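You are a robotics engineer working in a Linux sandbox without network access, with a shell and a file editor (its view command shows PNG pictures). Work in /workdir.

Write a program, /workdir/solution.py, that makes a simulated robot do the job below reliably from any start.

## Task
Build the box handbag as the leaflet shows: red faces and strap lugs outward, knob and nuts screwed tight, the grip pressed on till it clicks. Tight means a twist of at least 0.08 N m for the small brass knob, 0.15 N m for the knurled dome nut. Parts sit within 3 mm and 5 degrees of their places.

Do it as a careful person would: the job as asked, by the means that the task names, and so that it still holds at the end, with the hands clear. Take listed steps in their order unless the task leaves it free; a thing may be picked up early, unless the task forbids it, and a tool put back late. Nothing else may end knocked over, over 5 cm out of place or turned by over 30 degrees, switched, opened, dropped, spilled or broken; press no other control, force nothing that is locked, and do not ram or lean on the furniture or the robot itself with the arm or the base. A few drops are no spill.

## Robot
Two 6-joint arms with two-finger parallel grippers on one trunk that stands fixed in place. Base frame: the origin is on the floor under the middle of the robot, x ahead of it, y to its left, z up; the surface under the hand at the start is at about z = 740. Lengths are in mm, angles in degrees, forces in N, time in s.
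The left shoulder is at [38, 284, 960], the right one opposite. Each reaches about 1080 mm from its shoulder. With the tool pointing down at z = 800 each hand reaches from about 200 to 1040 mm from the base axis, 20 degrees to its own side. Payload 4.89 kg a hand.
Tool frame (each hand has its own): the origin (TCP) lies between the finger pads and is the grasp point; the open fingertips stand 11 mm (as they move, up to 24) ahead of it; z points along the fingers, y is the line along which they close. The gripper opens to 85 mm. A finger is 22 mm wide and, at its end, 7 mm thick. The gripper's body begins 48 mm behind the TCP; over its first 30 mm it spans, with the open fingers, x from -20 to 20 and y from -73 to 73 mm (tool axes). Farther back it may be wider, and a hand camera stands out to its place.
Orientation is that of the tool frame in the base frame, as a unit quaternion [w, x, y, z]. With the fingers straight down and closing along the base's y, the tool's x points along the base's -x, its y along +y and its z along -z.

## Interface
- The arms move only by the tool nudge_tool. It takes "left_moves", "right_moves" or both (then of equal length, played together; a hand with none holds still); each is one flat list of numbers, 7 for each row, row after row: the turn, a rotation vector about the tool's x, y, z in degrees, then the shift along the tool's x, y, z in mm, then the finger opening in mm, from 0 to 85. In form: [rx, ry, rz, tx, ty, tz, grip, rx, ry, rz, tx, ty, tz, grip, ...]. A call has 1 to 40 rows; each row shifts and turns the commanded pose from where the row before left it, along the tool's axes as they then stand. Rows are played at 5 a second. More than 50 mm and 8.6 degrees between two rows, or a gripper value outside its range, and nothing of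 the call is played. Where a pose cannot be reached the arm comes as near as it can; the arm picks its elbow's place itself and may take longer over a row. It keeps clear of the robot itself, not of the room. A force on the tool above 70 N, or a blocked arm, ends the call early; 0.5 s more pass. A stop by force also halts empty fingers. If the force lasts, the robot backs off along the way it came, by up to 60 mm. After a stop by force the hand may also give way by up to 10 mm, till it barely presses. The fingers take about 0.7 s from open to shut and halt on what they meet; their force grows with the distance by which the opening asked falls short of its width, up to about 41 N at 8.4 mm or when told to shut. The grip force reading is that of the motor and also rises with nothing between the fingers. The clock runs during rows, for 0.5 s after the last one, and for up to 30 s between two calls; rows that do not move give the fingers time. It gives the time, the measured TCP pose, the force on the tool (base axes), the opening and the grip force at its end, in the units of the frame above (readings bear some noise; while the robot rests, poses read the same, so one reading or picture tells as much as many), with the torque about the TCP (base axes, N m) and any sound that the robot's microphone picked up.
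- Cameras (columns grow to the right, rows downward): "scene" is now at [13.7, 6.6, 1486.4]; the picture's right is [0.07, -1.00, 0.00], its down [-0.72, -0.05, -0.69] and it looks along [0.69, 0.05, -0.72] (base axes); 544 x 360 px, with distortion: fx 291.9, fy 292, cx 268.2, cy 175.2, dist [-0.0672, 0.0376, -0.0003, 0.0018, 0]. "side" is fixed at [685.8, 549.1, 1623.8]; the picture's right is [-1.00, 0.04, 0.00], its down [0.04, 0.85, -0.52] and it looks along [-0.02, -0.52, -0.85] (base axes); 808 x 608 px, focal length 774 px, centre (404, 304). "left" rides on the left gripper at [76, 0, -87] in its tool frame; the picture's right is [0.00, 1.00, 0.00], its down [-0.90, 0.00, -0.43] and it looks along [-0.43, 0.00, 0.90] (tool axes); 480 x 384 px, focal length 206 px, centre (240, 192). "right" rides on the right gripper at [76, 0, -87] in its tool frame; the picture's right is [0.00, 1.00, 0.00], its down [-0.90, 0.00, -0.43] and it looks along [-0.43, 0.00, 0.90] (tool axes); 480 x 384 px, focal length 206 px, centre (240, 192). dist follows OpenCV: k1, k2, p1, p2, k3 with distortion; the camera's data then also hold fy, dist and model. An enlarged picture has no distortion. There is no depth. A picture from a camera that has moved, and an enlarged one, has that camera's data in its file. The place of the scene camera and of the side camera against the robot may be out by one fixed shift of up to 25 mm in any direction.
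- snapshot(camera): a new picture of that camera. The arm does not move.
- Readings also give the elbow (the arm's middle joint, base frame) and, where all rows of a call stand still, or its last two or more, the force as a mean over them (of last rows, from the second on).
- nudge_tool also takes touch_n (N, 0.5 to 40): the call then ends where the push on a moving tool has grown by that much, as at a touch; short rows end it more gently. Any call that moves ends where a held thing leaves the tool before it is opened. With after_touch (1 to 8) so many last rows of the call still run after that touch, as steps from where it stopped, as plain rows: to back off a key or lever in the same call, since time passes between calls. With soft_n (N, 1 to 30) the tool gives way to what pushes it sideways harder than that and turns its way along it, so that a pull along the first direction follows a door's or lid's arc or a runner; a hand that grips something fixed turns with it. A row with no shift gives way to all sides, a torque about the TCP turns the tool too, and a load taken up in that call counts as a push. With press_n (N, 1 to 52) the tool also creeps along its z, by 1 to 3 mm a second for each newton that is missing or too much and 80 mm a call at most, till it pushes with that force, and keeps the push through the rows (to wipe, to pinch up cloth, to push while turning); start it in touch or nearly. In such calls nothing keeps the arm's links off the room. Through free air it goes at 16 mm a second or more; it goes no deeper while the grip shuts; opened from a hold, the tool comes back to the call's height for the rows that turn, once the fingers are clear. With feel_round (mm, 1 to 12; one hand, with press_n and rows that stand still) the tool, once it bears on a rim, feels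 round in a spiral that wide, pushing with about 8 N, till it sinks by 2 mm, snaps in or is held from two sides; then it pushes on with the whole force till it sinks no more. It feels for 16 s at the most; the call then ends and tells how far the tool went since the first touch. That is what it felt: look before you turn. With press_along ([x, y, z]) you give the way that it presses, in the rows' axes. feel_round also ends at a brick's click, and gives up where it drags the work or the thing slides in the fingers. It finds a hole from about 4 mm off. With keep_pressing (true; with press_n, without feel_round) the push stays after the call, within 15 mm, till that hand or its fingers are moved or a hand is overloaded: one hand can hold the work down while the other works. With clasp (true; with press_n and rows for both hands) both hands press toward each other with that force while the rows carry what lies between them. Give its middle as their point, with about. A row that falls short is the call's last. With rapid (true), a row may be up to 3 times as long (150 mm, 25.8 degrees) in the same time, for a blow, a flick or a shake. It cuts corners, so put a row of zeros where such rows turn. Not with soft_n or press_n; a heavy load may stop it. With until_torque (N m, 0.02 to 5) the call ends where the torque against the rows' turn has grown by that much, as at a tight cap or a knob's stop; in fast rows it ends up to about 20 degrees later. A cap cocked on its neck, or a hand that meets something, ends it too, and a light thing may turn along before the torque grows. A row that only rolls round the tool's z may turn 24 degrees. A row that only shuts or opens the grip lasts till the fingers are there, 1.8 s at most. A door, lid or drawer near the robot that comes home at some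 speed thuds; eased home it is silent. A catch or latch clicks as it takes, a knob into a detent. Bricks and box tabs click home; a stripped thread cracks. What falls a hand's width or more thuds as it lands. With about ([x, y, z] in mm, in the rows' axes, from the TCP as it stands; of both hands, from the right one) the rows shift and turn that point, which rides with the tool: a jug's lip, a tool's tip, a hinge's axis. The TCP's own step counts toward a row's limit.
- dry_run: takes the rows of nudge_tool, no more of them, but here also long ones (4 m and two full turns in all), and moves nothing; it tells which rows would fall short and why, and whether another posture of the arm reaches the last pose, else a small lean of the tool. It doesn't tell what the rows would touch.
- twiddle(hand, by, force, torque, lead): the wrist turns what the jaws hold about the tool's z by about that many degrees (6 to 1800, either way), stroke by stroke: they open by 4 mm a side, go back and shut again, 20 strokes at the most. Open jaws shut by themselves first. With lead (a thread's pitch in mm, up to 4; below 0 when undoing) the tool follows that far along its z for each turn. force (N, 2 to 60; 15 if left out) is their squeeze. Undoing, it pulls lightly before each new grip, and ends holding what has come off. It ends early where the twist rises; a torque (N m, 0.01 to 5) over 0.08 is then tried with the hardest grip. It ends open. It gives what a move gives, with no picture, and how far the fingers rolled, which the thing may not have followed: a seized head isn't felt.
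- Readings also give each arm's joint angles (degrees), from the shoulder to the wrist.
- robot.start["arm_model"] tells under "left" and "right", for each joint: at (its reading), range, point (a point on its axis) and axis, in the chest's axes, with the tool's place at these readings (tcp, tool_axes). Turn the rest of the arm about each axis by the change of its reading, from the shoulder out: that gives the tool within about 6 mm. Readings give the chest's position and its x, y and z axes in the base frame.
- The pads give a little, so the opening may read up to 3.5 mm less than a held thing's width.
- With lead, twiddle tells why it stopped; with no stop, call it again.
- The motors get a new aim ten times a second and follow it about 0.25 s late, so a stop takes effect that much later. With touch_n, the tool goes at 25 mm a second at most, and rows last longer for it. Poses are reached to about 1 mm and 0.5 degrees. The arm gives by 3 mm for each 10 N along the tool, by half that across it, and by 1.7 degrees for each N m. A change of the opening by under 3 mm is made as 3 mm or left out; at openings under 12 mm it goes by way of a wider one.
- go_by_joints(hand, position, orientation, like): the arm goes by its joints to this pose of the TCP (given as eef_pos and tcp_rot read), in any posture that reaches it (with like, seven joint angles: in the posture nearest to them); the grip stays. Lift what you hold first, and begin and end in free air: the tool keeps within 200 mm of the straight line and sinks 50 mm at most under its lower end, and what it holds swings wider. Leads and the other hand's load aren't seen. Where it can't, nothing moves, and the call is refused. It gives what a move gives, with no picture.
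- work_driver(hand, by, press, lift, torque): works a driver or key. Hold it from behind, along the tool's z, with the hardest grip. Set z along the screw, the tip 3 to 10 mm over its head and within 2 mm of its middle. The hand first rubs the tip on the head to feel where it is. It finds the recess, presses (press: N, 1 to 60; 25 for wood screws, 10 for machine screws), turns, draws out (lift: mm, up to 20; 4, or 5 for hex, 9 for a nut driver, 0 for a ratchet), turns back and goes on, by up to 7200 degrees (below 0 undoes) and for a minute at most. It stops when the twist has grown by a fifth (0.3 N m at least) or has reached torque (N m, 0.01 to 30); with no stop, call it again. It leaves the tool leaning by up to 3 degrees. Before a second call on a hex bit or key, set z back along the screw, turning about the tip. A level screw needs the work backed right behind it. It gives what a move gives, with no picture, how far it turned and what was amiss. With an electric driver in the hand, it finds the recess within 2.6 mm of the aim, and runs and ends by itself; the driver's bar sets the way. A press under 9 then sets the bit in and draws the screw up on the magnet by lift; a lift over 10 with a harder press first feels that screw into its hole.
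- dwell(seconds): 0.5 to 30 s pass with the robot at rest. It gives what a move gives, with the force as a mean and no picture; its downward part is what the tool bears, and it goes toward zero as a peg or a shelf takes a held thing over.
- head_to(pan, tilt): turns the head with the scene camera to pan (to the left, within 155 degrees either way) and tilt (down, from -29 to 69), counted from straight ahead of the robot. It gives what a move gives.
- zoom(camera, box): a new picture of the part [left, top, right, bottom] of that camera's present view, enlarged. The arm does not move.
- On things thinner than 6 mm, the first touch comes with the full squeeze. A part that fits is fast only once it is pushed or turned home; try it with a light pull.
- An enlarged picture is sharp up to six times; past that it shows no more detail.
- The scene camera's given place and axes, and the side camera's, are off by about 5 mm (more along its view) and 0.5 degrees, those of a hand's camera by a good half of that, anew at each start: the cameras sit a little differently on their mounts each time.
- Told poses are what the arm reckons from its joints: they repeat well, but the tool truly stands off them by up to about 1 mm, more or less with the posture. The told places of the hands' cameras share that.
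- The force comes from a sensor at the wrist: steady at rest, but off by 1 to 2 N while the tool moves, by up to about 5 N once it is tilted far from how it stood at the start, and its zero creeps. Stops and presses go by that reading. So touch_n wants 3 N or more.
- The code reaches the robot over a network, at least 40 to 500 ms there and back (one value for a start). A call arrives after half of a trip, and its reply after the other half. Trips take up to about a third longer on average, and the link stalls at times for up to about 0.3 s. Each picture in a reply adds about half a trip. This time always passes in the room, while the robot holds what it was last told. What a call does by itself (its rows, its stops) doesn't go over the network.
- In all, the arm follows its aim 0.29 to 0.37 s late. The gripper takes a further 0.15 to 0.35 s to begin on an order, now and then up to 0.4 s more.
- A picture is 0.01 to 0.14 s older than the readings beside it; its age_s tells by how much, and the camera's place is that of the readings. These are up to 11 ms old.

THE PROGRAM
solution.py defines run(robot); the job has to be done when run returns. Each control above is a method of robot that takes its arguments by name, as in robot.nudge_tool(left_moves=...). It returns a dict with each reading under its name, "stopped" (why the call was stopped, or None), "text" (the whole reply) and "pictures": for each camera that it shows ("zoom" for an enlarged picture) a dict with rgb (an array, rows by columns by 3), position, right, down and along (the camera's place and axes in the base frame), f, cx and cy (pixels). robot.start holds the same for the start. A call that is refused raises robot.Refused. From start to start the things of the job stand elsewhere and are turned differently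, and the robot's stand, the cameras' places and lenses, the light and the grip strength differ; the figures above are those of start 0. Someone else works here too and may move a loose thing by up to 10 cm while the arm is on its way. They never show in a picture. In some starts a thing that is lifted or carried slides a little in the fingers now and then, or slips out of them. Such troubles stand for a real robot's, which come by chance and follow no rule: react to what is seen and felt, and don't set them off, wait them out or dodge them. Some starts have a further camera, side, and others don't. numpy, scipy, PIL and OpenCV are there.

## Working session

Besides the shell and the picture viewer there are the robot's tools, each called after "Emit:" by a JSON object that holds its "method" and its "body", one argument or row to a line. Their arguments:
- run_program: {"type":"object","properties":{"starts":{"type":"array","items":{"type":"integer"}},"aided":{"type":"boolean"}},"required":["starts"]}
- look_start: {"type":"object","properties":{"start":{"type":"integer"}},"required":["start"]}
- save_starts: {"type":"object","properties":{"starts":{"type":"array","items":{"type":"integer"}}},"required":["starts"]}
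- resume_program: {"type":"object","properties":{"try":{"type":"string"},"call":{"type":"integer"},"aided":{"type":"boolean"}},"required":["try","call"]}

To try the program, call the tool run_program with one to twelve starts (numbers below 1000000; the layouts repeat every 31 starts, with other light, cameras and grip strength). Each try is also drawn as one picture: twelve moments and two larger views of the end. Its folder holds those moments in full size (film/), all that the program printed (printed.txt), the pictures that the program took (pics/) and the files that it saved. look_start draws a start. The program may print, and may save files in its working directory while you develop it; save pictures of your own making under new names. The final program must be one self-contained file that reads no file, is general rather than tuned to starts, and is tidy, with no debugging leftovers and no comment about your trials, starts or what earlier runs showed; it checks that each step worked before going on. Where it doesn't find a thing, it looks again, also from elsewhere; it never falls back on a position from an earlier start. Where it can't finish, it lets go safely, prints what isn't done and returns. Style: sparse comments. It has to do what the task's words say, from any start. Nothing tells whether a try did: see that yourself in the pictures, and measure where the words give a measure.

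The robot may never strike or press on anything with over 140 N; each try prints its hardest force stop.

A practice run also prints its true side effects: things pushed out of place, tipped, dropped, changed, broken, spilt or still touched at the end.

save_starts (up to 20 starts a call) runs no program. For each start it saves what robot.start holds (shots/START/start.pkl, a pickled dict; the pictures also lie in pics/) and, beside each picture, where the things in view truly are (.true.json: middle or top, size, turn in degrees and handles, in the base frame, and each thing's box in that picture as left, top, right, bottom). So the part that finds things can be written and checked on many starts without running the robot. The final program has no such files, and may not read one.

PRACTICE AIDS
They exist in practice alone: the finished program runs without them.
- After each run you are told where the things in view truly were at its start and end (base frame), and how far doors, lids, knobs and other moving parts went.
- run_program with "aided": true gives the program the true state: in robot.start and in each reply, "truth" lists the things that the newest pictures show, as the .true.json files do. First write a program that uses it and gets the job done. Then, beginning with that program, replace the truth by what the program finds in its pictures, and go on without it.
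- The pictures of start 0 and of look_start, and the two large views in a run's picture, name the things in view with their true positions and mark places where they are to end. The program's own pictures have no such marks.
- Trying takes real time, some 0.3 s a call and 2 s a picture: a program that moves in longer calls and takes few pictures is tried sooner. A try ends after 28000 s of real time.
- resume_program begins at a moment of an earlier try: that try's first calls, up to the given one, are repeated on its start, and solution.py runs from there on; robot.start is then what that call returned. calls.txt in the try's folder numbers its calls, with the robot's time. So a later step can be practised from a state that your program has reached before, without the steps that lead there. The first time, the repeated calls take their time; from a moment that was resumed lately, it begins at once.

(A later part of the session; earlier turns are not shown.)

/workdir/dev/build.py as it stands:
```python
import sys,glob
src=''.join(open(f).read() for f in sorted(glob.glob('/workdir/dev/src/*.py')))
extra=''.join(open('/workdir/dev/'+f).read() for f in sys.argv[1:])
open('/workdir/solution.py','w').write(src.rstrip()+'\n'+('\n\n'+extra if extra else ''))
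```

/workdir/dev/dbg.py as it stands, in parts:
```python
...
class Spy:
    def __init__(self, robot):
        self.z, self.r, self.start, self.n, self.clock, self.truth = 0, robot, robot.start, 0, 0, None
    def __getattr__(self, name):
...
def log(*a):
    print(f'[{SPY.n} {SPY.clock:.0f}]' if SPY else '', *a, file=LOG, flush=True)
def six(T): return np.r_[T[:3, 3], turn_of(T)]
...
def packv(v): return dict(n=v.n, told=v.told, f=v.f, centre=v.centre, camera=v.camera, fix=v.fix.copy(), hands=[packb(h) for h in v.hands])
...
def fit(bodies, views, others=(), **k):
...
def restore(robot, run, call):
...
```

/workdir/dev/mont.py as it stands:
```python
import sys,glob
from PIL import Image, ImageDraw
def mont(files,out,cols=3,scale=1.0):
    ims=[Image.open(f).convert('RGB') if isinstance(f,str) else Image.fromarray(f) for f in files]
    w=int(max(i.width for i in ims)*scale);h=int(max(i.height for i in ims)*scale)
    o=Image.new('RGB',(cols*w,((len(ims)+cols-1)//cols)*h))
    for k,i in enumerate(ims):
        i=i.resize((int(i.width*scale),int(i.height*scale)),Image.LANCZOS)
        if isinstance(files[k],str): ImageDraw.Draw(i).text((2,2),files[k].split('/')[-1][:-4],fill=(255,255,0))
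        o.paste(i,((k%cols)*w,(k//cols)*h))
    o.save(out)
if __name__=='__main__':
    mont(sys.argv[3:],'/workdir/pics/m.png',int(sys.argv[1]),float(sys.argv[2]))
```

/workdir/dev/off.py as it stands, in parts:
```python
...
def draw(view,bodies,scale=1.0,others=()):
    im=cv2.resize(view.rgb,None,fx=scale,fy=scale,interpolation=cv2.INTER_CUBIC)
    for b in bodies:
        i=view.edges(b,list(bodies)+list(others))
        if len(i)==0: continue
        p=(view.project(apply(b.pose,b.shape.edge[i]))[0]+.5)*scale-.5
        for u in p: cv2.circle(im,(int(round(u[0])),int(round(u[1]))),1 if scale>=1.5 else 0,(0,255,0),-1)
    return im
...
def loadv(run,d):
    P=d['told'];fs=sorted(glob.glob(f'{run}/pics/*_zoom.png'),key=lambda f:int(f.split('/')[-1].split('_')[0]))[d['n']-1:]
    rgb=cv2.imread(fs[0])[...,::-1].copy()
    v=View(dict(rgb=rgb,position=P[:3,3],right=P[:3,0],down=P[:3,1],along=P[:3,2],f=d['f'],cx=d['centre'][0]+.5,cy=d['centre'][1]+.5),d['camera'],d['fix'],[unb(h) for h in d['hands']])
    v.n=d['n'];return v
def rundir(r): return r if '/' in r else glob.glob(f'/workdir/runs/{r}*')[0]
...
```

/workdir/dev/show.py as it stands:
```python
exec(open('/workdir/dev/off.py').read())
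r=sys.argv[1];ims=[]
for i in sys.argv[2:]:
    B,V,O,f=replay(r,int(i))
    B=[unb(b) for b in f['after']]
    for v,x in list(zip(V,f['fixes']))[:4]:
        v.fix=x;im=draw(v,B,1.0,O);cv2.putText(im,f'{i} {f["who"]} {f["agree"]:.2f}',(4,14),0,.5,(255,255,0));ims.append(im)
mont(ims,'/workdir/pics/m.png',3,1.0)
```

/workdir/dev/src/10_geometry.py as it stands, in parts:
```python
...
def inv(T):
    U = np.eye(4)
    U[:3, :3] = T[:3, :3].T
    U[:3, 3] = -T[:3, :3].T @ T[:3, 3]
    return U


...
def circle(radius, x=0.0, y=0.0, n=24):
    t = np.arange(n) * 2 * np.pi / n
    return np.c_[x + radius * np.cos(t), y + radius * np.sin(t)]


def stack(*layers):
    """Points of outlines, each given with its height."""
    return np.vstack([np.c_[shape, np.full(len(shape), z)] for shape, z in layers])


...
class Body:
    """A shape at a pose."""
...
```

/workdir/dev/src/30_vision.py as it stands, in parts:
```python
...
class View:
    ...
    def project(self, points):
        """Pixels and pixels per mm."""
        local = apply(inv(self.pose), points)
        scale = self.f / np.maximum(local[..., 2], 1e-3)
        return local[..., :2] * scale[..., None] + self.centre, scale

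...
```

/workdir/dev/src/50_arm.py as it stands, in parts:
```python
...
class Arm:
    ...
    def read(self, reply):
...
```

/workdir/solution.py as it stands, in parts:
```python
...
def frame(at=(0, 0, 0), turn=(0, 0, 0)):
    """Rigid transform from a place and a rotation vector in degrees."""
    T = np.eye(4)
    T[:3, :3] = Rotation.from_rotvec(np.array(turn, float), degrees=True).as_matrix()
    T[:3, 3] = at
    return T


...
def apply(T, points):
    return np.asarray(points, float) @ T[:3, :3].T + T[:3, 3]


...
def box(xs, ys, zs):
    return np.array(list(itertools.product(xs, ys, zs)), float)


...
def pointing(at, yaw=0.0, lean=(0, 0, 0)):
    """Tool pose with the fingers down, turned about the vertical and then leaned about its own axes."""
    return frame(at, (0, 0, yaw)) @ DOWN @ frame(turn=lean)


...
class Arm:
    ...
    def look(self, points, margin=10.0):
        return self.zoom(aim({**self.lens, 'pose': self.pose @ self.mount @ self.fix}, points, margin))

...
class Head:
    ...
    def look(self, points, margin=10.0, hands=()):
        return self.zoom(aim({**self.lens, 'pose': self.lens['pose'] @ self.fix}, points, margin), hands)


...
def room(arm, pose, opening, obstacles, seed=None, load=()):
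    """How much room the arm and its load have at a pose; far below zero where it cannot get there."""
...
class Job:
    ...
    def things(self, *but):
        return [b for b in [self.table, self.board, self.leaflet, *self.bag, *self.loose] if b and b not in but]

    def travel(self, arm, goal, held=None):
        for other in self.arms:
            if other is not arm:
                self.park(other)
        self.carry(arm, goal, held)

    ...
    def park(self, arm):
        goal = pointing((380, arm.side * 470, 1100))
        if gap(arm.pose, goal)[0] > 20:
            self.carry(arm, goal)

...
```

```bash
cd /workdir; sed -n '/STEP end/,/STEP divider/p' runs/016_start1/log.txt | cut -c1-170 | head -60; sed -n '/STEP badge/,$p' runs/016_start1/log.txt | cut -c1-150 | head -60; grep -E "fix|calibrate" runs/016_start1/log.txt
```

```text
[65 95] STEP end
[66 106]   nudge r 11  [380.5, -469.4, 1100.1] F [-0.3, 0.2, -0.3] T [-0.01, -0.05, -0.01] w 85.3 
[67 110]   nudge l 13  [745.6, 354.1, 940.2] F [0.2, -0.2, -0.1] T [0.04, 0.05, -0.02] w 36.0 
[69 112]   nudge l 5  [664.1, 306.8, 894.6] F [0.2, 0.4, 0.0] T [-0.06, 0.05, 0.0] w 36.0 
[70 112] FIT4 measure end 0.87 moved [ 0.43 -0.79  1.37  0.07  0.01  0.54] mid [664.43 306.21 791.37] 0.4s
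[70 112] FIT5 measure end 0.78 moved [ 0.22 -0.21  0.    0.    0.   -0.06] mid [664.65 306.   790.  ] 0.1s
[71 114]   nudge l 3  [664.6, 305.5, 859.7] F [-0.1, -0.2, -0.2] T [0.03, -0.01, 0.0] w 36.0 
[72 117]   nudge l 9 {'touch_n': 5} [664.4, 305.4, 829.3] F [0.1, 0.3, -0.1] T [-0.03, 0.03, 0.01] w 36.0 
[73 119]   nudge l 3  [664.4, 305.5, 829.4] F [-0.1, 0.3, 0.1] T [0.02, 0.0, 0.01] w 20.1 
[74 119] FIT6 measure_hold end 0.78 moved [-0.37 -0.05  0.   -0.67 -0.    0.  ] mid [665.17 305.13 789.67] 0.1s
[74 119] measure_hold 0.78 hold [-0.61 -0.61  0.21 -0.67 -0.11  0.  ]
[75 122]   nudge l 5  [664.3, 305.8, 859.2] F [0.0, 0.3, -1.5] T [-0.05, 0.0, -0.02] w 20.1 
[76 129]   nudge l 30  [575.6, 36.2, 984.3] F [-0.2, 0.1, -0.6] T [0.0, -0.02, -0.02] w 20.1 
[77 129] FIT8 measure_hold end 0.8 moved [-0.02  0.03  0.    0.28  0.   -0.05] mid [576.38  36.58 944.69] 0.0s
[77 129] measure_hold 0.8 hold [-0.63 -0.57  0.2  -0.39 -0.11 -0.04]
[78 129] FIT10 sight tips 0.76 moved [ 0.64  0.15  0.    0.   -0.   -0.  ] mid [620.96 -50.41 880.5 ] 0.1s
[79 132]   nudge l 6  [621.2, 37.6, 978.2] F [-0.7, -0.3, -0.4] T [0.03, -0.1, -0.02] w 20.1 
[80 132] FIT11 measure_hold end 0.79 moved [-0.05  0.01  0.    0.03  0.    0.03] mid [621.79  37.67 938.91] 0.0s
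[80 132] measure_hold 0.79 hold [-0.68 -0.56  0.2  -0.36 -0.11 -0.01]
[81 134]   nudge l 3 {'touch_n': 6} [621.3, 36.8, 965.4] F [0.1, 0.2, -0.6] T [-0.04, 0.01, 0.0] w 20.1 
[82 136]   nudge l 10 {'touch_n': 7} [621.0, 36.7, 962.1] F [0.4, -0.4, 0.9] T [0.01, 0.04, 0.0] w 20.1 stopped in row 6 (left hand): the force on the tool changed by as 
[82 136] lower 116.70894427712096
[83 138]   nudge l 4  [622.3, 37.8, 965.3] F [0.0, -0.4, -0.5] T [0.05, 0.0, -0.01] w 20.1 
[84 140]   nudge l 10 {'touch_n': 7} [622.6, 37.6, 961.9] F [0.3, -0.1, 0.5] T [-0.02, 0.05, -0.01] w 20.1 stopped in row 6 (left hand): the force on the tool changed by 
[84 140] lower 116.50894427712092
[85 142]   nudge l 4  [622.2, 35.9, 965.7] F [0.0, -0.1, -0.5] T [0.02, 0.0, -0.01] w 20.1 
[86 144]   nudge l 10 {'touch_n': 7} [622.0, 35.9, 961.9] F [0.2, -0.1, 0.7] T [-0.02, 0.02, 0.0] w 20.1 stopped in row 6 (left hand): the force on the tool changed by as
[86 144] lower 116.50894427712092
[87 146]   nudge l 5  [621.0, 37.8, 965.5] F [0.2, -0.5, -0.9] T [0.06, 0.03, -0.01] w 20.1 
[88 149]   nudge l 10 {'touch_n': 7} [620.7, 37.8, 950.9] F [-0.2, -0.2, 1.0] T [0.02, 0.05, 0.0] w 20.1 stopped in row 10 (left hand): the force on the tool changed by a
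[88 149] lower 105.50894427712092
[89 151]   nudge l 4  [621.2, 38.6, 955.1] F [-0.1, -0.1, -1.1] T [0.04, 0.09, -0.02] w 20.1 
[90 153]   nudge l 4 {'touch_n': 7} [621.1, 38.5, 951.1] F [0.0, -0.1, 0.2] T [-0.02, 0.13, -0.01] w 20.1 stopped in row 4 (left hand): the force on the tool changed by a
[90 153] lower 105.70894427712096
[91 155]   nudge l 4  [621.9, 38.2, 954.6] F [-0.3, -0.6, -1.6] T [0.0, 0.04, -0.01] w 20.1 
[92 156]   nudge l 4 {'touch_n': 7} [621.7, 38.0, 950.8] F [-0.4, -0.1, 0.9] T [0.05, 0.09, 0.0] w 20.1 stopped in row 4 (left hand): the force on the tool changed by as 
[92 156] lower 105.4089442771209
[93 158]   nudge l 4  [620.4, 38.2, 954.4] F [0.2, -0.3, -1.0] T [0.06, 0.03, -0.02] w 20.1 
[94 160]   nudge l 4 {'touch_n': 7} [620.4, 38.2, 948.0] F [0.4, -0.2, -0.6] T [0.03, 0.07, 0.0] w 20.1 
[95 165]   nudge l 19 {'touch_n': 15} [620.5, 38.9, 852.8] F [0.1, -0.4, -1.0] T [-0.07, 0.02, 0.01] w 20.1 
[96 167]   nudge l 6 {'touch_n': 8} [620.5, 38.5, 845.3] F [-1.5, 0.9, 6.8] T [-0.02, 0.07, 0.0] w 20.1 
[96 167] lower -0.0910557228791049
[97 169]   nudge l 3  [620.5, 38.6, 845.3] F [0.6, -0.1, 0.5] T [0.01, 0.1, 0.0] w 27.9 
[98 172]   nudge l 7  [619.9, 39.0, 901.9] F [0.2, -0.2, -0.4] T [0.04, 0.04, -0.02] w 27.9 
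[99 173]   nudge l 3  [620.7, 38.7, 905.5] F [0.0, -0.5, 0.0] T [0.07, 0.01, -0.03] w 27.9 
[100 180]   nudge l 30  [660.4, -50.8, 940.3] F [0.2, 0.7, 0.0] T [-0.1, 0.05, -0.01] w 27.9 
[102 180] FIT13 verify tips 0.79 moved [-0.18  0.63  0.   -0.    0.   -0.53] mid [620.13 -49.93 880.5 ] 0.2s
[103 180] FIT14 verify end 0.85 moved [ 0.4   0.94  0.   -0.    0.    0.49] mid [621.32  39.11 806.  ] 0.2s
[103 180] TRUTH [([621.0, 39.0, 806.0], 90.0, 0, [765.0, 847.0]), ([441.0, 271.0, 790.0], 160.0, 0, [749.0, 831.0])]
[103 180] STATE
[103 180] STEP end
[104 186]   nudge l 14  [422.0, 363.0, 939.0] F [0.4, -0.2, 0.1] T [0.03, 0.06, -0.01] w 36.0 
[106 188]   nudge l 5  [441.2, 270.6, 894.0] F [0.7, 0.1, 0.1] T [-0.01, 0.12, -0.01] w 36.0 
[107 188] FIT15 measure end 0.87 moved [ 0.73 -0.6   0.18 -0.17  0.15 -0.03] mid [441.73 270.4  790.18] 0.3s
[107 188] FIT16 measure end 0.88 moved [ 0.12  0.1   0.   -0.    0.    0.01] mid [441.85 270.5  790.  ] 0.1s
[108 191]   nudge l 3  [441.9, 270.6, 858.8] F [0.5, -0.4, 0.0] T [0.06, 0.08, 0.0] w 36.0 
[109 194]   nudge l 8 {'touch_n': 5} [442.2, 270.3, 829.2] F [0.6, -0.1, 0.0] T [0.02, 0.1, 0.0] w 36.0 
[110 196]   nudge l 3  [442.2, 270.4, 829.2] F [0.5, -0.2, 0.3] T [0.04, 0.07, 0.0] w 20.1 
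[111 196] FIT17 measure_hold end 0.71 moved [-0.84 -0.4   0.   -0.64  0.    0.02] mid [442.93 270.54 789.64] 0.0s
[111 196] measure_hold 0.71 hold [-0.81 -0.51  0.01 -0.64 -0.06  0.02]
[163 298] STEP badge
[164 304]   nudge l 15  [643.9, 119.9, 946.7] F [0.4, 0.0, -0.2] T [0.0, 0.07, -0.02] w 20.1 
[166 307]   nudge l 5  [593.9, 199.6, 901.6] F [0.6, -0.2, -0.3] T [0.02, 0.1, -0.01] w 20.1 
[167 307] FIT40 measure badge 0.9 moved [ 1.93  2.26  3.57 -0.23  1.66  0.07] mid [596.93 202.26 790.57] 0.2s
[168 309]   nudge l 3  [598.7, 202.8, 869.9] F [0.7, -0.1, 0.0] T [0.02, 0.11, -0.01] w 20.1 
[169 312]   nudge l 9 {'touch_n': 5} [598.2, 202.9, 840.1] F [0.5, -0.1, 0.0] T [0.0, 0.09, 0.0] w 20.1 
[170 314]   nudge l 3  [598.2, 202.9, 840.1] F [0.4, 0.1, 0.2] T [-0.04, 0.09, -0.03] w 4.1 
[171 314] FIT41 measure_hold badge 0.77 moved [ 0.03 -0.15 -0.    0.    0.   -0.06] mid [597.66 202.54 790.3 ] 0.0s
[171 314] measure_hold 0.77 hold [-0.41 -0.1   0.22  0.    0.09 -0.06]
[172 316]   nudge l 5  [598.8, 202.8, 869.5] F [0.2, -0.6, -1.1] T [0.07, 0.04, -0.02] w 4.1 
[173 320]   nudge l 13  [645.7, -50.0, 956.1] F [0.9, -0.2, -0.5] T [0.03, 0.14, -0.02] w 4.1 
[174 320] FIT43 measure_hold badge 0.84 moved [-1.77 -0.16  0.    0.   -0.   -0.12] mid [646.23 -51.78 906.78] 0.0s
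[174 320] measure_hold 0.87 hold [-1.   -0.22  2.36  0.01 -3.86 -0.13]
[175 320] FIT45 sight end 0.8 moved [-0.79  0.01  0.   -0.   -0.    0.  ] mid [620.81  38.99 806.  ] 0.1s
[176 324]   nudge l 6  [600.2, -49.2, 952.6] F [0.4, -0.1, -0.3] T [0.01, 0.08, -0.01] w 4.1 
[177 324] FIT46 measure_hold badge 0.88 moved [-1.12 -0.2   0.    0.   -0.    0.24] mid [600.49 -50.54 900.68] 0.0s
[177 324] measure_hold 0.88 hold [-2.12 -0.43  2.36  0.02 -3.86  0.11]
[178 326]   nudge l 3 {'touch_n': 6} [600.3, -48.3, 939.6] F [0.6, 0.0, 0.0] T [0.0, 0.09, 0.0] w 4.1 
[179 328]   nudge l 9 {'touch_n': 7} [600.6, -47.8, 931.5] F [0.3, 0.1, -0.4] T [-0.02, 0.05, -0.01] w 4.1 stopped in row 8 (left hand): the force on 
[179 328] lower 71.67727856607189
[180 330]   nudge l 4  [599.5, -47.5, 935.9] F [0.4, -0.5, -0.9] T [0.07, 0.07, -0.02] w 4.1 
[181 332]   nudge l 7 {'touch_n': 7} [599.8, -48.1, 930.5] F [0.1, -0.1, -0.6] T [0.02, 0.02, -0.02] w 4.1 stopped in row 6 (left hand): the force on 
[181 332] lower 70.67727856607189
[182 334]   nudge l 4  [599.9, -47.3, 935.3] F [0.4, -0.2, -0.7] T [0.02, 0.06, -0.02] w 4.1 
[183 336]   nudge l 7 {'touch_n': 7} [599.2, -47.7, 928.0] F [0.0, -0.2, -0.5] T [0.05, 0.02, -0.02] w 4.1 stopped in row 7 (left hand): the force on 
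[183 336] lower 68.17727856607189
[184 338]   nudge l 4  [600.5, -46.7, 932.1] F [0.2, -0.3, -0.9] T [0.03, 0.05, -0.01] w 4.1 
[185 340]   nudge l 6 {'touch_n': 7} [601.3, -47.1, 927.2] F [-0.1, -0.6, -0.5] T [0.08, 0.01, -0.02] w 4.1 stopped in row 6 (left hand): the force on
[185 340] lower 67.37727856607194
[186 342]   nudge l 4  [598.6, -47.0, 930.7] F [0.8, 0.0, -0.7] T [0.0, 0.14, -0.01] w 4.1 
[187 344]   nudge l 5 {'touch_n': 7} [600.7, -48.2, 926.0] F [0.5, -0.5, 0.6] T [0.05, 0.07, -0.01] w 4.1 stopped in row 5 (left hand): the force on t
[187 344] lower 66.17727856607189
[188 346]   nudge l 4  [599.2, -46.5, 929.4] F [0.6, -0.2, -0.4] T [0.02, 0.1, -0.02] w 4.1 
[189 348]   nudge l 4 {'touch_n': 7} [600.2, -47.8, 925.1] F [0.5, 0.1, 1.5] T [0.12, 0.07, -0.02] w 4.1 stopped in row 4 (left hand): the force on th
[189 348] lower 65.27727856607191
[190 350]   nudge l 4  [600.1, -46.5, 928.6] F [0.4, -0.4, -0.8] T [0.04, 0.06, -0.01] w 4.1 
[191 352]   nudge l 4 {'touch_n': 7} [600.3, -46.5, 925.1] F [0.8, -0.6, 1.0] T [0.1, 0.17, 0.01] w 4.1 stopped in row 4 (left hand): the force on the
[191 352] lower 65.27727856607191
[192 354]   nudge l 4  [599.1, -47.3, 928.2] F [0.6, 0.0, -0.8] T [-0.01, 0.1, -0.02] w 4.1 
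[193 356]   nudge l 4 {'touch_n': 7} [600.5, -47.9, 924.3] F [0.1, -0.8, 4.9] T [0.3, 0.13, 0.04] w 4.1 
[194 358]   nudge l 12 {'touch_n': 15} [600.8, -50.9, 893.7] F [0.0, -0.7, 0.6] T [0.13, 0.12, 0.03] w 4.1 stopped in row 10 (left hand): the force on
[194 358] lower 33.877278566071936
[195 360]   nudge l 5  [600.0, -47.1, 897.3] F [0.4, -0.6, -0.6] T [0.07, 0.07, -0.02] w 4.1 
[196 362]   nudge l 6 {'touch_n': 15} [600.1, -48.1, 893.1] F [0.3, -1.3, 1.1] T [0.19, 0.04, -0.01] w 4.1 stopped in row 4 (left hand): the force on 
[196 362] lower 33.277278566071914
[197 364]   nudge l 4  [599.6, -45.9, 897.2] F [0.6, -0.4, -0.8] T [0.03, 0.08, -0.02] w 4.1 
[198 366]   nudge l 6 {'touch_n': 15} [599.9, -47.6, 893.6] F [0.2, -2.5, 1.1] T [0.09, 0.08, 0.01] w 4.1 stopped in row 4 (left hand): the force on t
[198 366] lower 33.777278566071914
[199 367]   nudge l 4  [600.4, -45.8, 896.8] F [0.8, -0.4, -0.4] T [0.05, 0.11, -0.01] w 4.1 
[200 369]   nudge l 6 {'touch_n': 15} [600.4, -47.2, 893.5] F [0.2, -2.6, 1.4] T [0.1, 0.09, 0.01] w 4.1 stopped in row 4 (left hand): the force on th
[200 369] lower 33.67727856607189
[201 371]   nudge l 4  [600.5, -48.4, 897.0] F [0.6, -0.4, -0.6] T [0.05, 0.1, -0.02] w 4.1 
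[202 372]   nudge l 6 {'touch_n': 15} [601.3, -48.1, 893.1] F [-0.1, -0.3, 0.2] T [0.02, 0.11, -0.03] w 4.1 stopped in row 4 (left hand): the force on
[202 372] lower 33.277278566071914
[203 374]   nudge l 4  [599.1, -49.0, 896.7] F [1.1, -0.2, -0.8] T [0.02, 0.18, 0.0] w 4.1 
[203 374] Traceback (most recent call last):
  File "solution.py", line 1220, in run
    job.install(seat)
    ~~~~~~~~~~~^^^^^^
  File "solution.py", line 1074, in install
[31 41] FIT0 calibrate board 0.87 moved [ 0.65 -1.12 -0.   -0.   -0.   -0.01] mid [575.65 -51.12 752.9 ] 2.4s
[31 41] FIT1 calibrate board 0.83 moved [ 0.06  0.26  0.   -0.   -0.    0.02] mid [575.71 -50.86 752.9 ] 2.9s
[65 95] FIT2 calibrate board 0.91 moved [-0.16 -0.42 -0.    0.    0.    0.02] mid [574.84 -50.42 752.9 ] 2.8s
[65 95] FIT3 calibrate board 0.85 moved [ 0.07  0.11 -0.   -0.    0.    0.01] mid [574.92 -50.3  752.9 ] 2.6s
[65 95] fix [array([-1.79,  0.08, -1.03,  0.06,  0.33,  0.13]), array([0.42, 1.98, 1.45, 0.22, 0.05, 0.44])]
```

```bash
cd /workdir; python3 dev/show.py 016 40 42 44 47 10
```

```text
(no output)
```

View /workdir/pics/m.png

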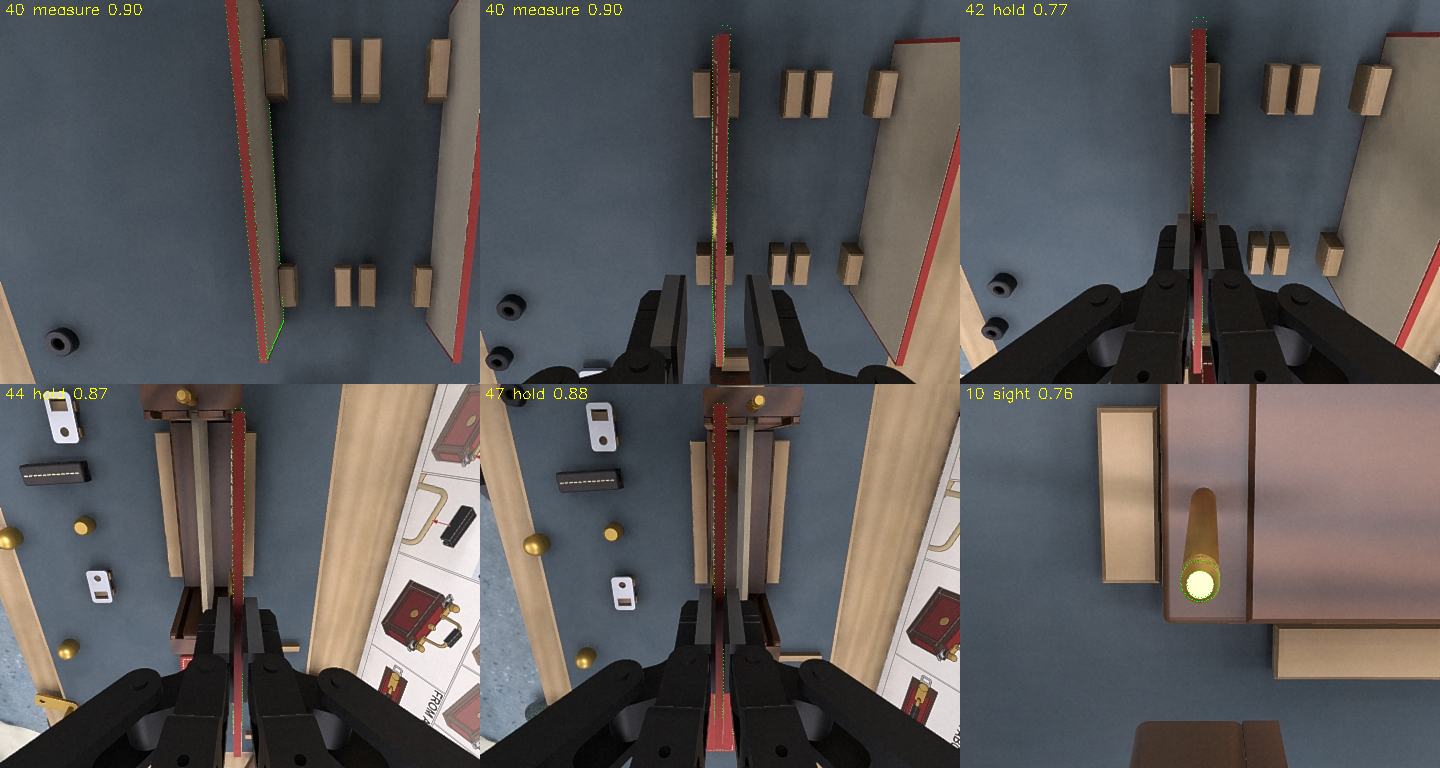

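```bash
cd /workdir; for r in runs/015_* runs/010_* runs/008_* runs/016_*; do echo $r $(stat -c %y $r/solution.py | cut -c12-19) $(ls -tr --time-style=+%T -l $r/pics | sed -n '2p;$p' | awk '{print $6}') $(ls $r/pics | wc -l); done
cat > dev/x.py <<'EOF'
def run(robot):
    global SPY
    SPY = robot = Spy(robot)
    job = restore(robot, '016_start1', 65)
    arm = job.arms[0]
    B = job.base.pose
    out = []
    def at(p): return apply(B, p)
    job.park(job.arms[1])
    for target, yaw, lean in (((250, 27, 38), 180, (0, -20, 0)), ((250, -77, 38), 0, (0, -10, 0))):
        for l in (lean[1], -lean[1], 0, 25, -25, 40, -40):
            T = pointing(at(target), yaw, (0, l, 0)) @ frame((-10, 0, -110))
            cam = (T @ arm.mount)[:3, 3]
            r = room(arm, T, 85, job.things())
            side = (cam - at(target))[0] * (1 if target[1] < 0 else -1)
            log(target, yaw, l, r, cam - at(target))
        cands = [pointing(at(target), y, (0, l, 0)) @ frame((-10, 0, -110)) for y in (0, 180, 170, -170) for l in (40, -40, 25, -25, 10, -10)]
        cands = [T for T in cands if room(arm, T, 85, job.things()) > 12]
        T = max(cands, key=lambda T: ((T @ arm.mount)[:3, 3] - at(target))[0] * (1 if target[1] < 0 else -1))
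        job.travel(arm, T)
        v = arm.look(at(np.array(target) + box((-82, 82), (0,), (-38, 38))), 8)
        out.append(packv(v))
    job.park(arm)
    for pts in (box((-130, 130), (-60, 160), (0, 130)), box((160, 340), (-80, 30), (0, 76)), box((-380, 380), (-120, 210), (0,))):
        out.append(packv(job.head.look(at(pts), 5)))
    pickle.dump(out, open('views.pkl', 'wb'))
EOF
python3 dev/build.py dbg.py x.py
```

```text
runs/015_start10 04:29:14 00:00:00 00:00:00 164
runs/015_start13 04:29:14 00:00:00 00:00:00 224
runs/010_start10 04:02:41 00:00:00 00:00:00 114
runs/010_start13 04:02:41 00:00:00 00:00:00 108
runs/008_start0 03:46:02 00:00:00 00:00:00 100
runs/008_start13 03:46:02 00:00:00 00:00:00 96
runs/008_start4 03:46:02 00:00:00 00:00:00 100
runs/016_start1 06:04:17 00:00:00 00:00:00 166
```

Emit:
{"method": "resume_program", "body": {
  "try": "016_start1",
  "call": 65,
  "aided": true
}}

```text
start 1: the program ran to its end; ended at 121 s after 10 calls; force stops 0; side effects: none; picture: runs/017_start1/film.png
truly, at the start (base frame, mm): walnut bag end middle [664.0, 307.0, 790.0], turned -92.0 degrees; walnut bag end middle [441.0, 271.0, 790.0], turned 160.0 degrees; badge leather panel middle [595.0, 200.0, 787.0], turned -90.0 degrees; cream divider middle [645.0, 200.0, 783.0], turned -90.0 degrees; pocket leather panel middle [697.0, 200.0, 787.0], turned 90.0 degrees; walnut bag rim middle [718.0, -365.0, 757.0], turned 68.0 degrees; leather bag top middle [600.0, -300.0, 758.0], turned -90.0 degrees; strap lug middle [500.0, 31.0, 759.0], turned 90.0 degrees; black collar middle [426.0, 57.0, 754.0], turned -146.0 degrees; strap lug middle [500.0, -131.0, 759.0], turned -90.0 degrees; black collar middle [446.0, 106.0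, 754.0], turned 134.0 degrees; brass bag handle middle [467.0, -341.0, 779.0], turned -21.0 degrees; small brass knob middle [497.0, -64.0, 757.0], turned -155.0 degrees; black leather grip middle [482.0, -14.0, 757.0], turned -177.0 degrees; knurled dome nut middle [418.0, -77.0, 758.0], turned -130.0 degrees; knurled dome nut middle [444.0, -218.0, 758.0], turned 158.0 degrees
truly, at the end (base frame, mm): walnut bag end middle [664.0, 307.0, 790.0], turned -92.0 degrees; walnut bag end middle [441.0, 271.0, 790.0], turned 160.0 degrees; badge leather panel middle [595.0, 200.0, 787.0], turned -90.0 degrees; cream divider middle [645.0, 200.0, 783.0], turned -90.0 degrees; pocket leather panel middle [697.0, 200.0, 787.0], turned 90.0 degrees; walnut bag rim middle [718.0, -365.0, 757.0], turned 68.0 degrees; leather bag top middle [600.0, -300.0, 758.0], turned -90.0 degrees; strap lug middle [500.0, 31.0, 759.0], turned 90.0 degrees; black collar middle [426.0, 57.0, 754.0], turned -146.0 degrees; strap lug middle [500.0, -131.0, 759.0], turned -90.0 degrees; black collar middle [446.0, 106.0, 754.0], turned 134.0 degrees; brass bag handle middle [467.0, -341.0, 779.0], turned -21.0 degrees; small brass knob middle [497.0, -64.0, 757.0], turned -155.0 degrees; black leather grip middle [482.0, -14.0, 757.0], turned -177.0 degrees; knurled dome nut middle [418.0, -77.0, 758.0], turned -130.0 degrees; knurled dome nut middle [444.0, -218.0, 758.0], turned 158.0 degrees
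```

```bash
cd /workdir; ls runs/017*/pics | grep png; python3 - <<'EOF'
exec(open('/workdir/dev/off.py').read())
r=rundir('017');V=[loadv(r,d) for d in pickle.load(open(r+'/views.pkl','rb'))]
mont([v.rgb for v in V],'/workdir/pics/m.png',3,1.0)
EOF
```

```text
079_zoom.png
084_zoom.png
087_zoom.png
090_zoom.png
091_zoom.png
092_zoom.png
```

View /workdir/pics/m.png

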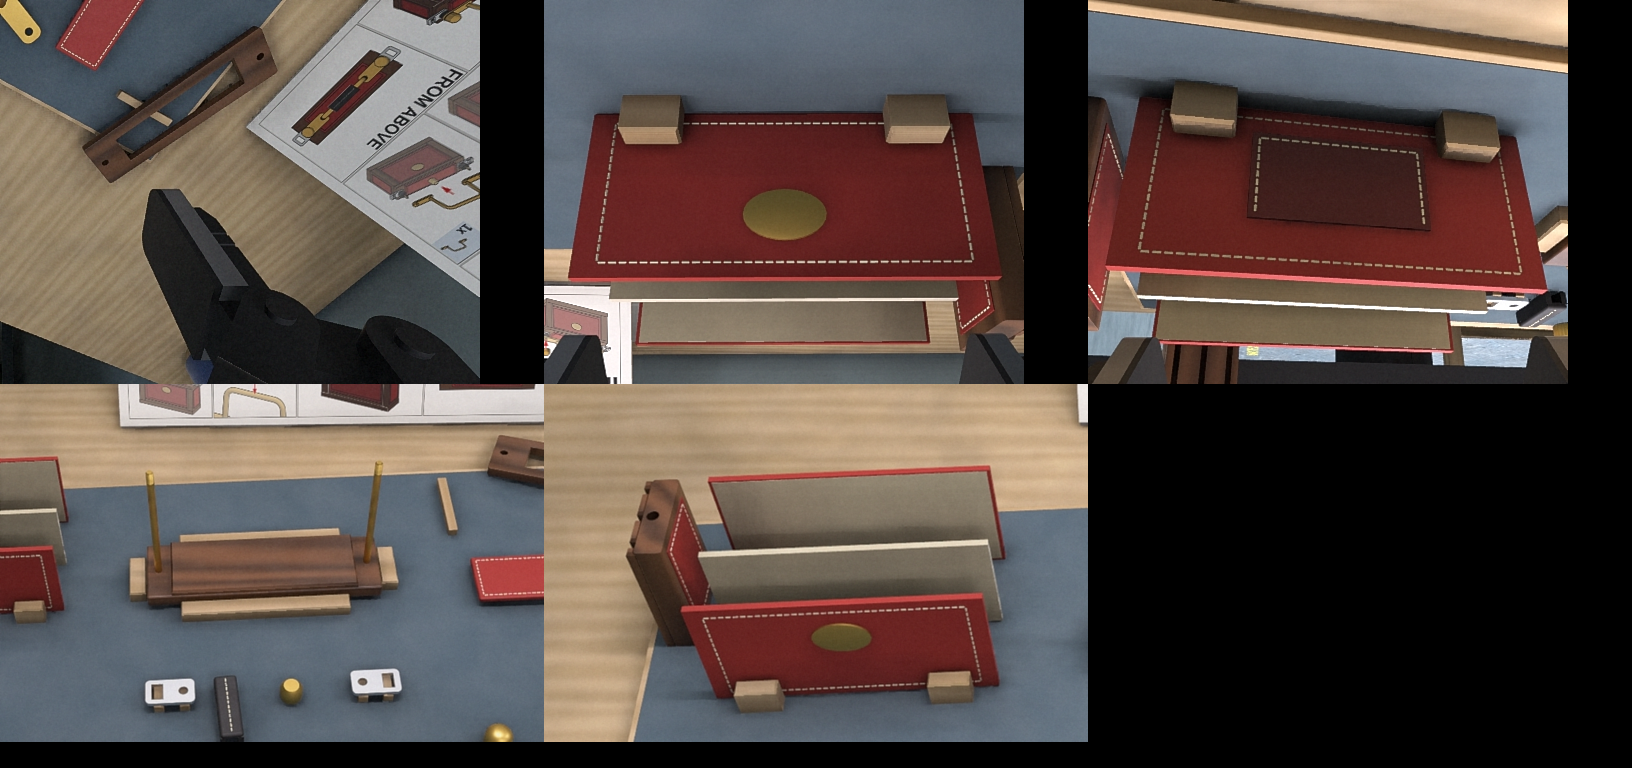

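```bash
cd /workdir; sed -i "s/self.z, self.r, self.start, self.n, self.clock, self.truth = 0, robot/self.z, self.r, self.start, self.n, self.clock, self.truth = int('zoom' in robot.start.get('pictures', {})), robot/" dev/dbg.py
python3 - <<'EOF'
exec(open('/workdir/dev/off.py').read())
r=rundir('017');D=pickle.load(open(r+'/views.pkl','rb'))
for d in D:d['n']+=1
V=[loadv(r,d) for d in D]
B=pickle.load(open('/workdir/runs/016_start1/states.pkl','rb'))[65]['base']
board=Body('board',B);marks=[Body(k,B) for k in('board','base','tips')]
print(fit(marks[:2],V[2:],search=30,reaches=(8,5,3,2,1.2),spread=(0,)*6,cameras={'scene':(15,15,15,.5,.5,.5)}),six(V[2].fix))
print(fit(marks,V[2:],reaches=(2,1.2,.7,.5),spread=(0,)*6,cameras={'scene':(15,15,15,.5,.5,.5)}),six(V[2].fix))
ims=[]
for v,at,yaw,vs in((V[0],(250,25,0),0,[V[0],V[3]]),(V[1],(250,-75,0),180,[V[1],V[3]])):
    b=Body('badge',B@frame(at,(0,0,yaw)))
    print(fit([b],vs,[board],search=5),six(inv(B)@b.pose))
    s=4;gx,gz=np.meshgrid(np.arange(-90,90,1/s),np.arange(82,-6,-1/s))
    P=np.stack([gx,np.full_like(gx,2.),gz],-1)
    px=v.project(apply(b.pose,P))[0].astype(np.float32)
    im=cv2.remap(v.rgb,px,None,cv2.INTER_CUBIC)
    for x in range(-80,81,10):
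        for z in range(0,81,10): cv2.circle(im,(int((x+90)*s),int((82-z)*s)),1,(0,255,0),-1)
    ims+=[im]
ims+=[draw(V[2],marks),draw(V[3],marks+[b])]
mont(ims,'/workdir/pics/m.png',2,1.0)
EOF
```

```text
0.6805133687670859 [ -3.74  -8.91 -22.2    0.07  -0.13  -0.03]
0.6804733985079804 [ -4.07 -12.06 -22.63  -0.12  -0.11  -0.05]
0.67122591954573 [249.7   25.04   1.46  -1.66   0.11  -0.12]
0.8073772593898266 [ 250.25  -74.82    0.94   -0.17    2.76 -179.89]
```

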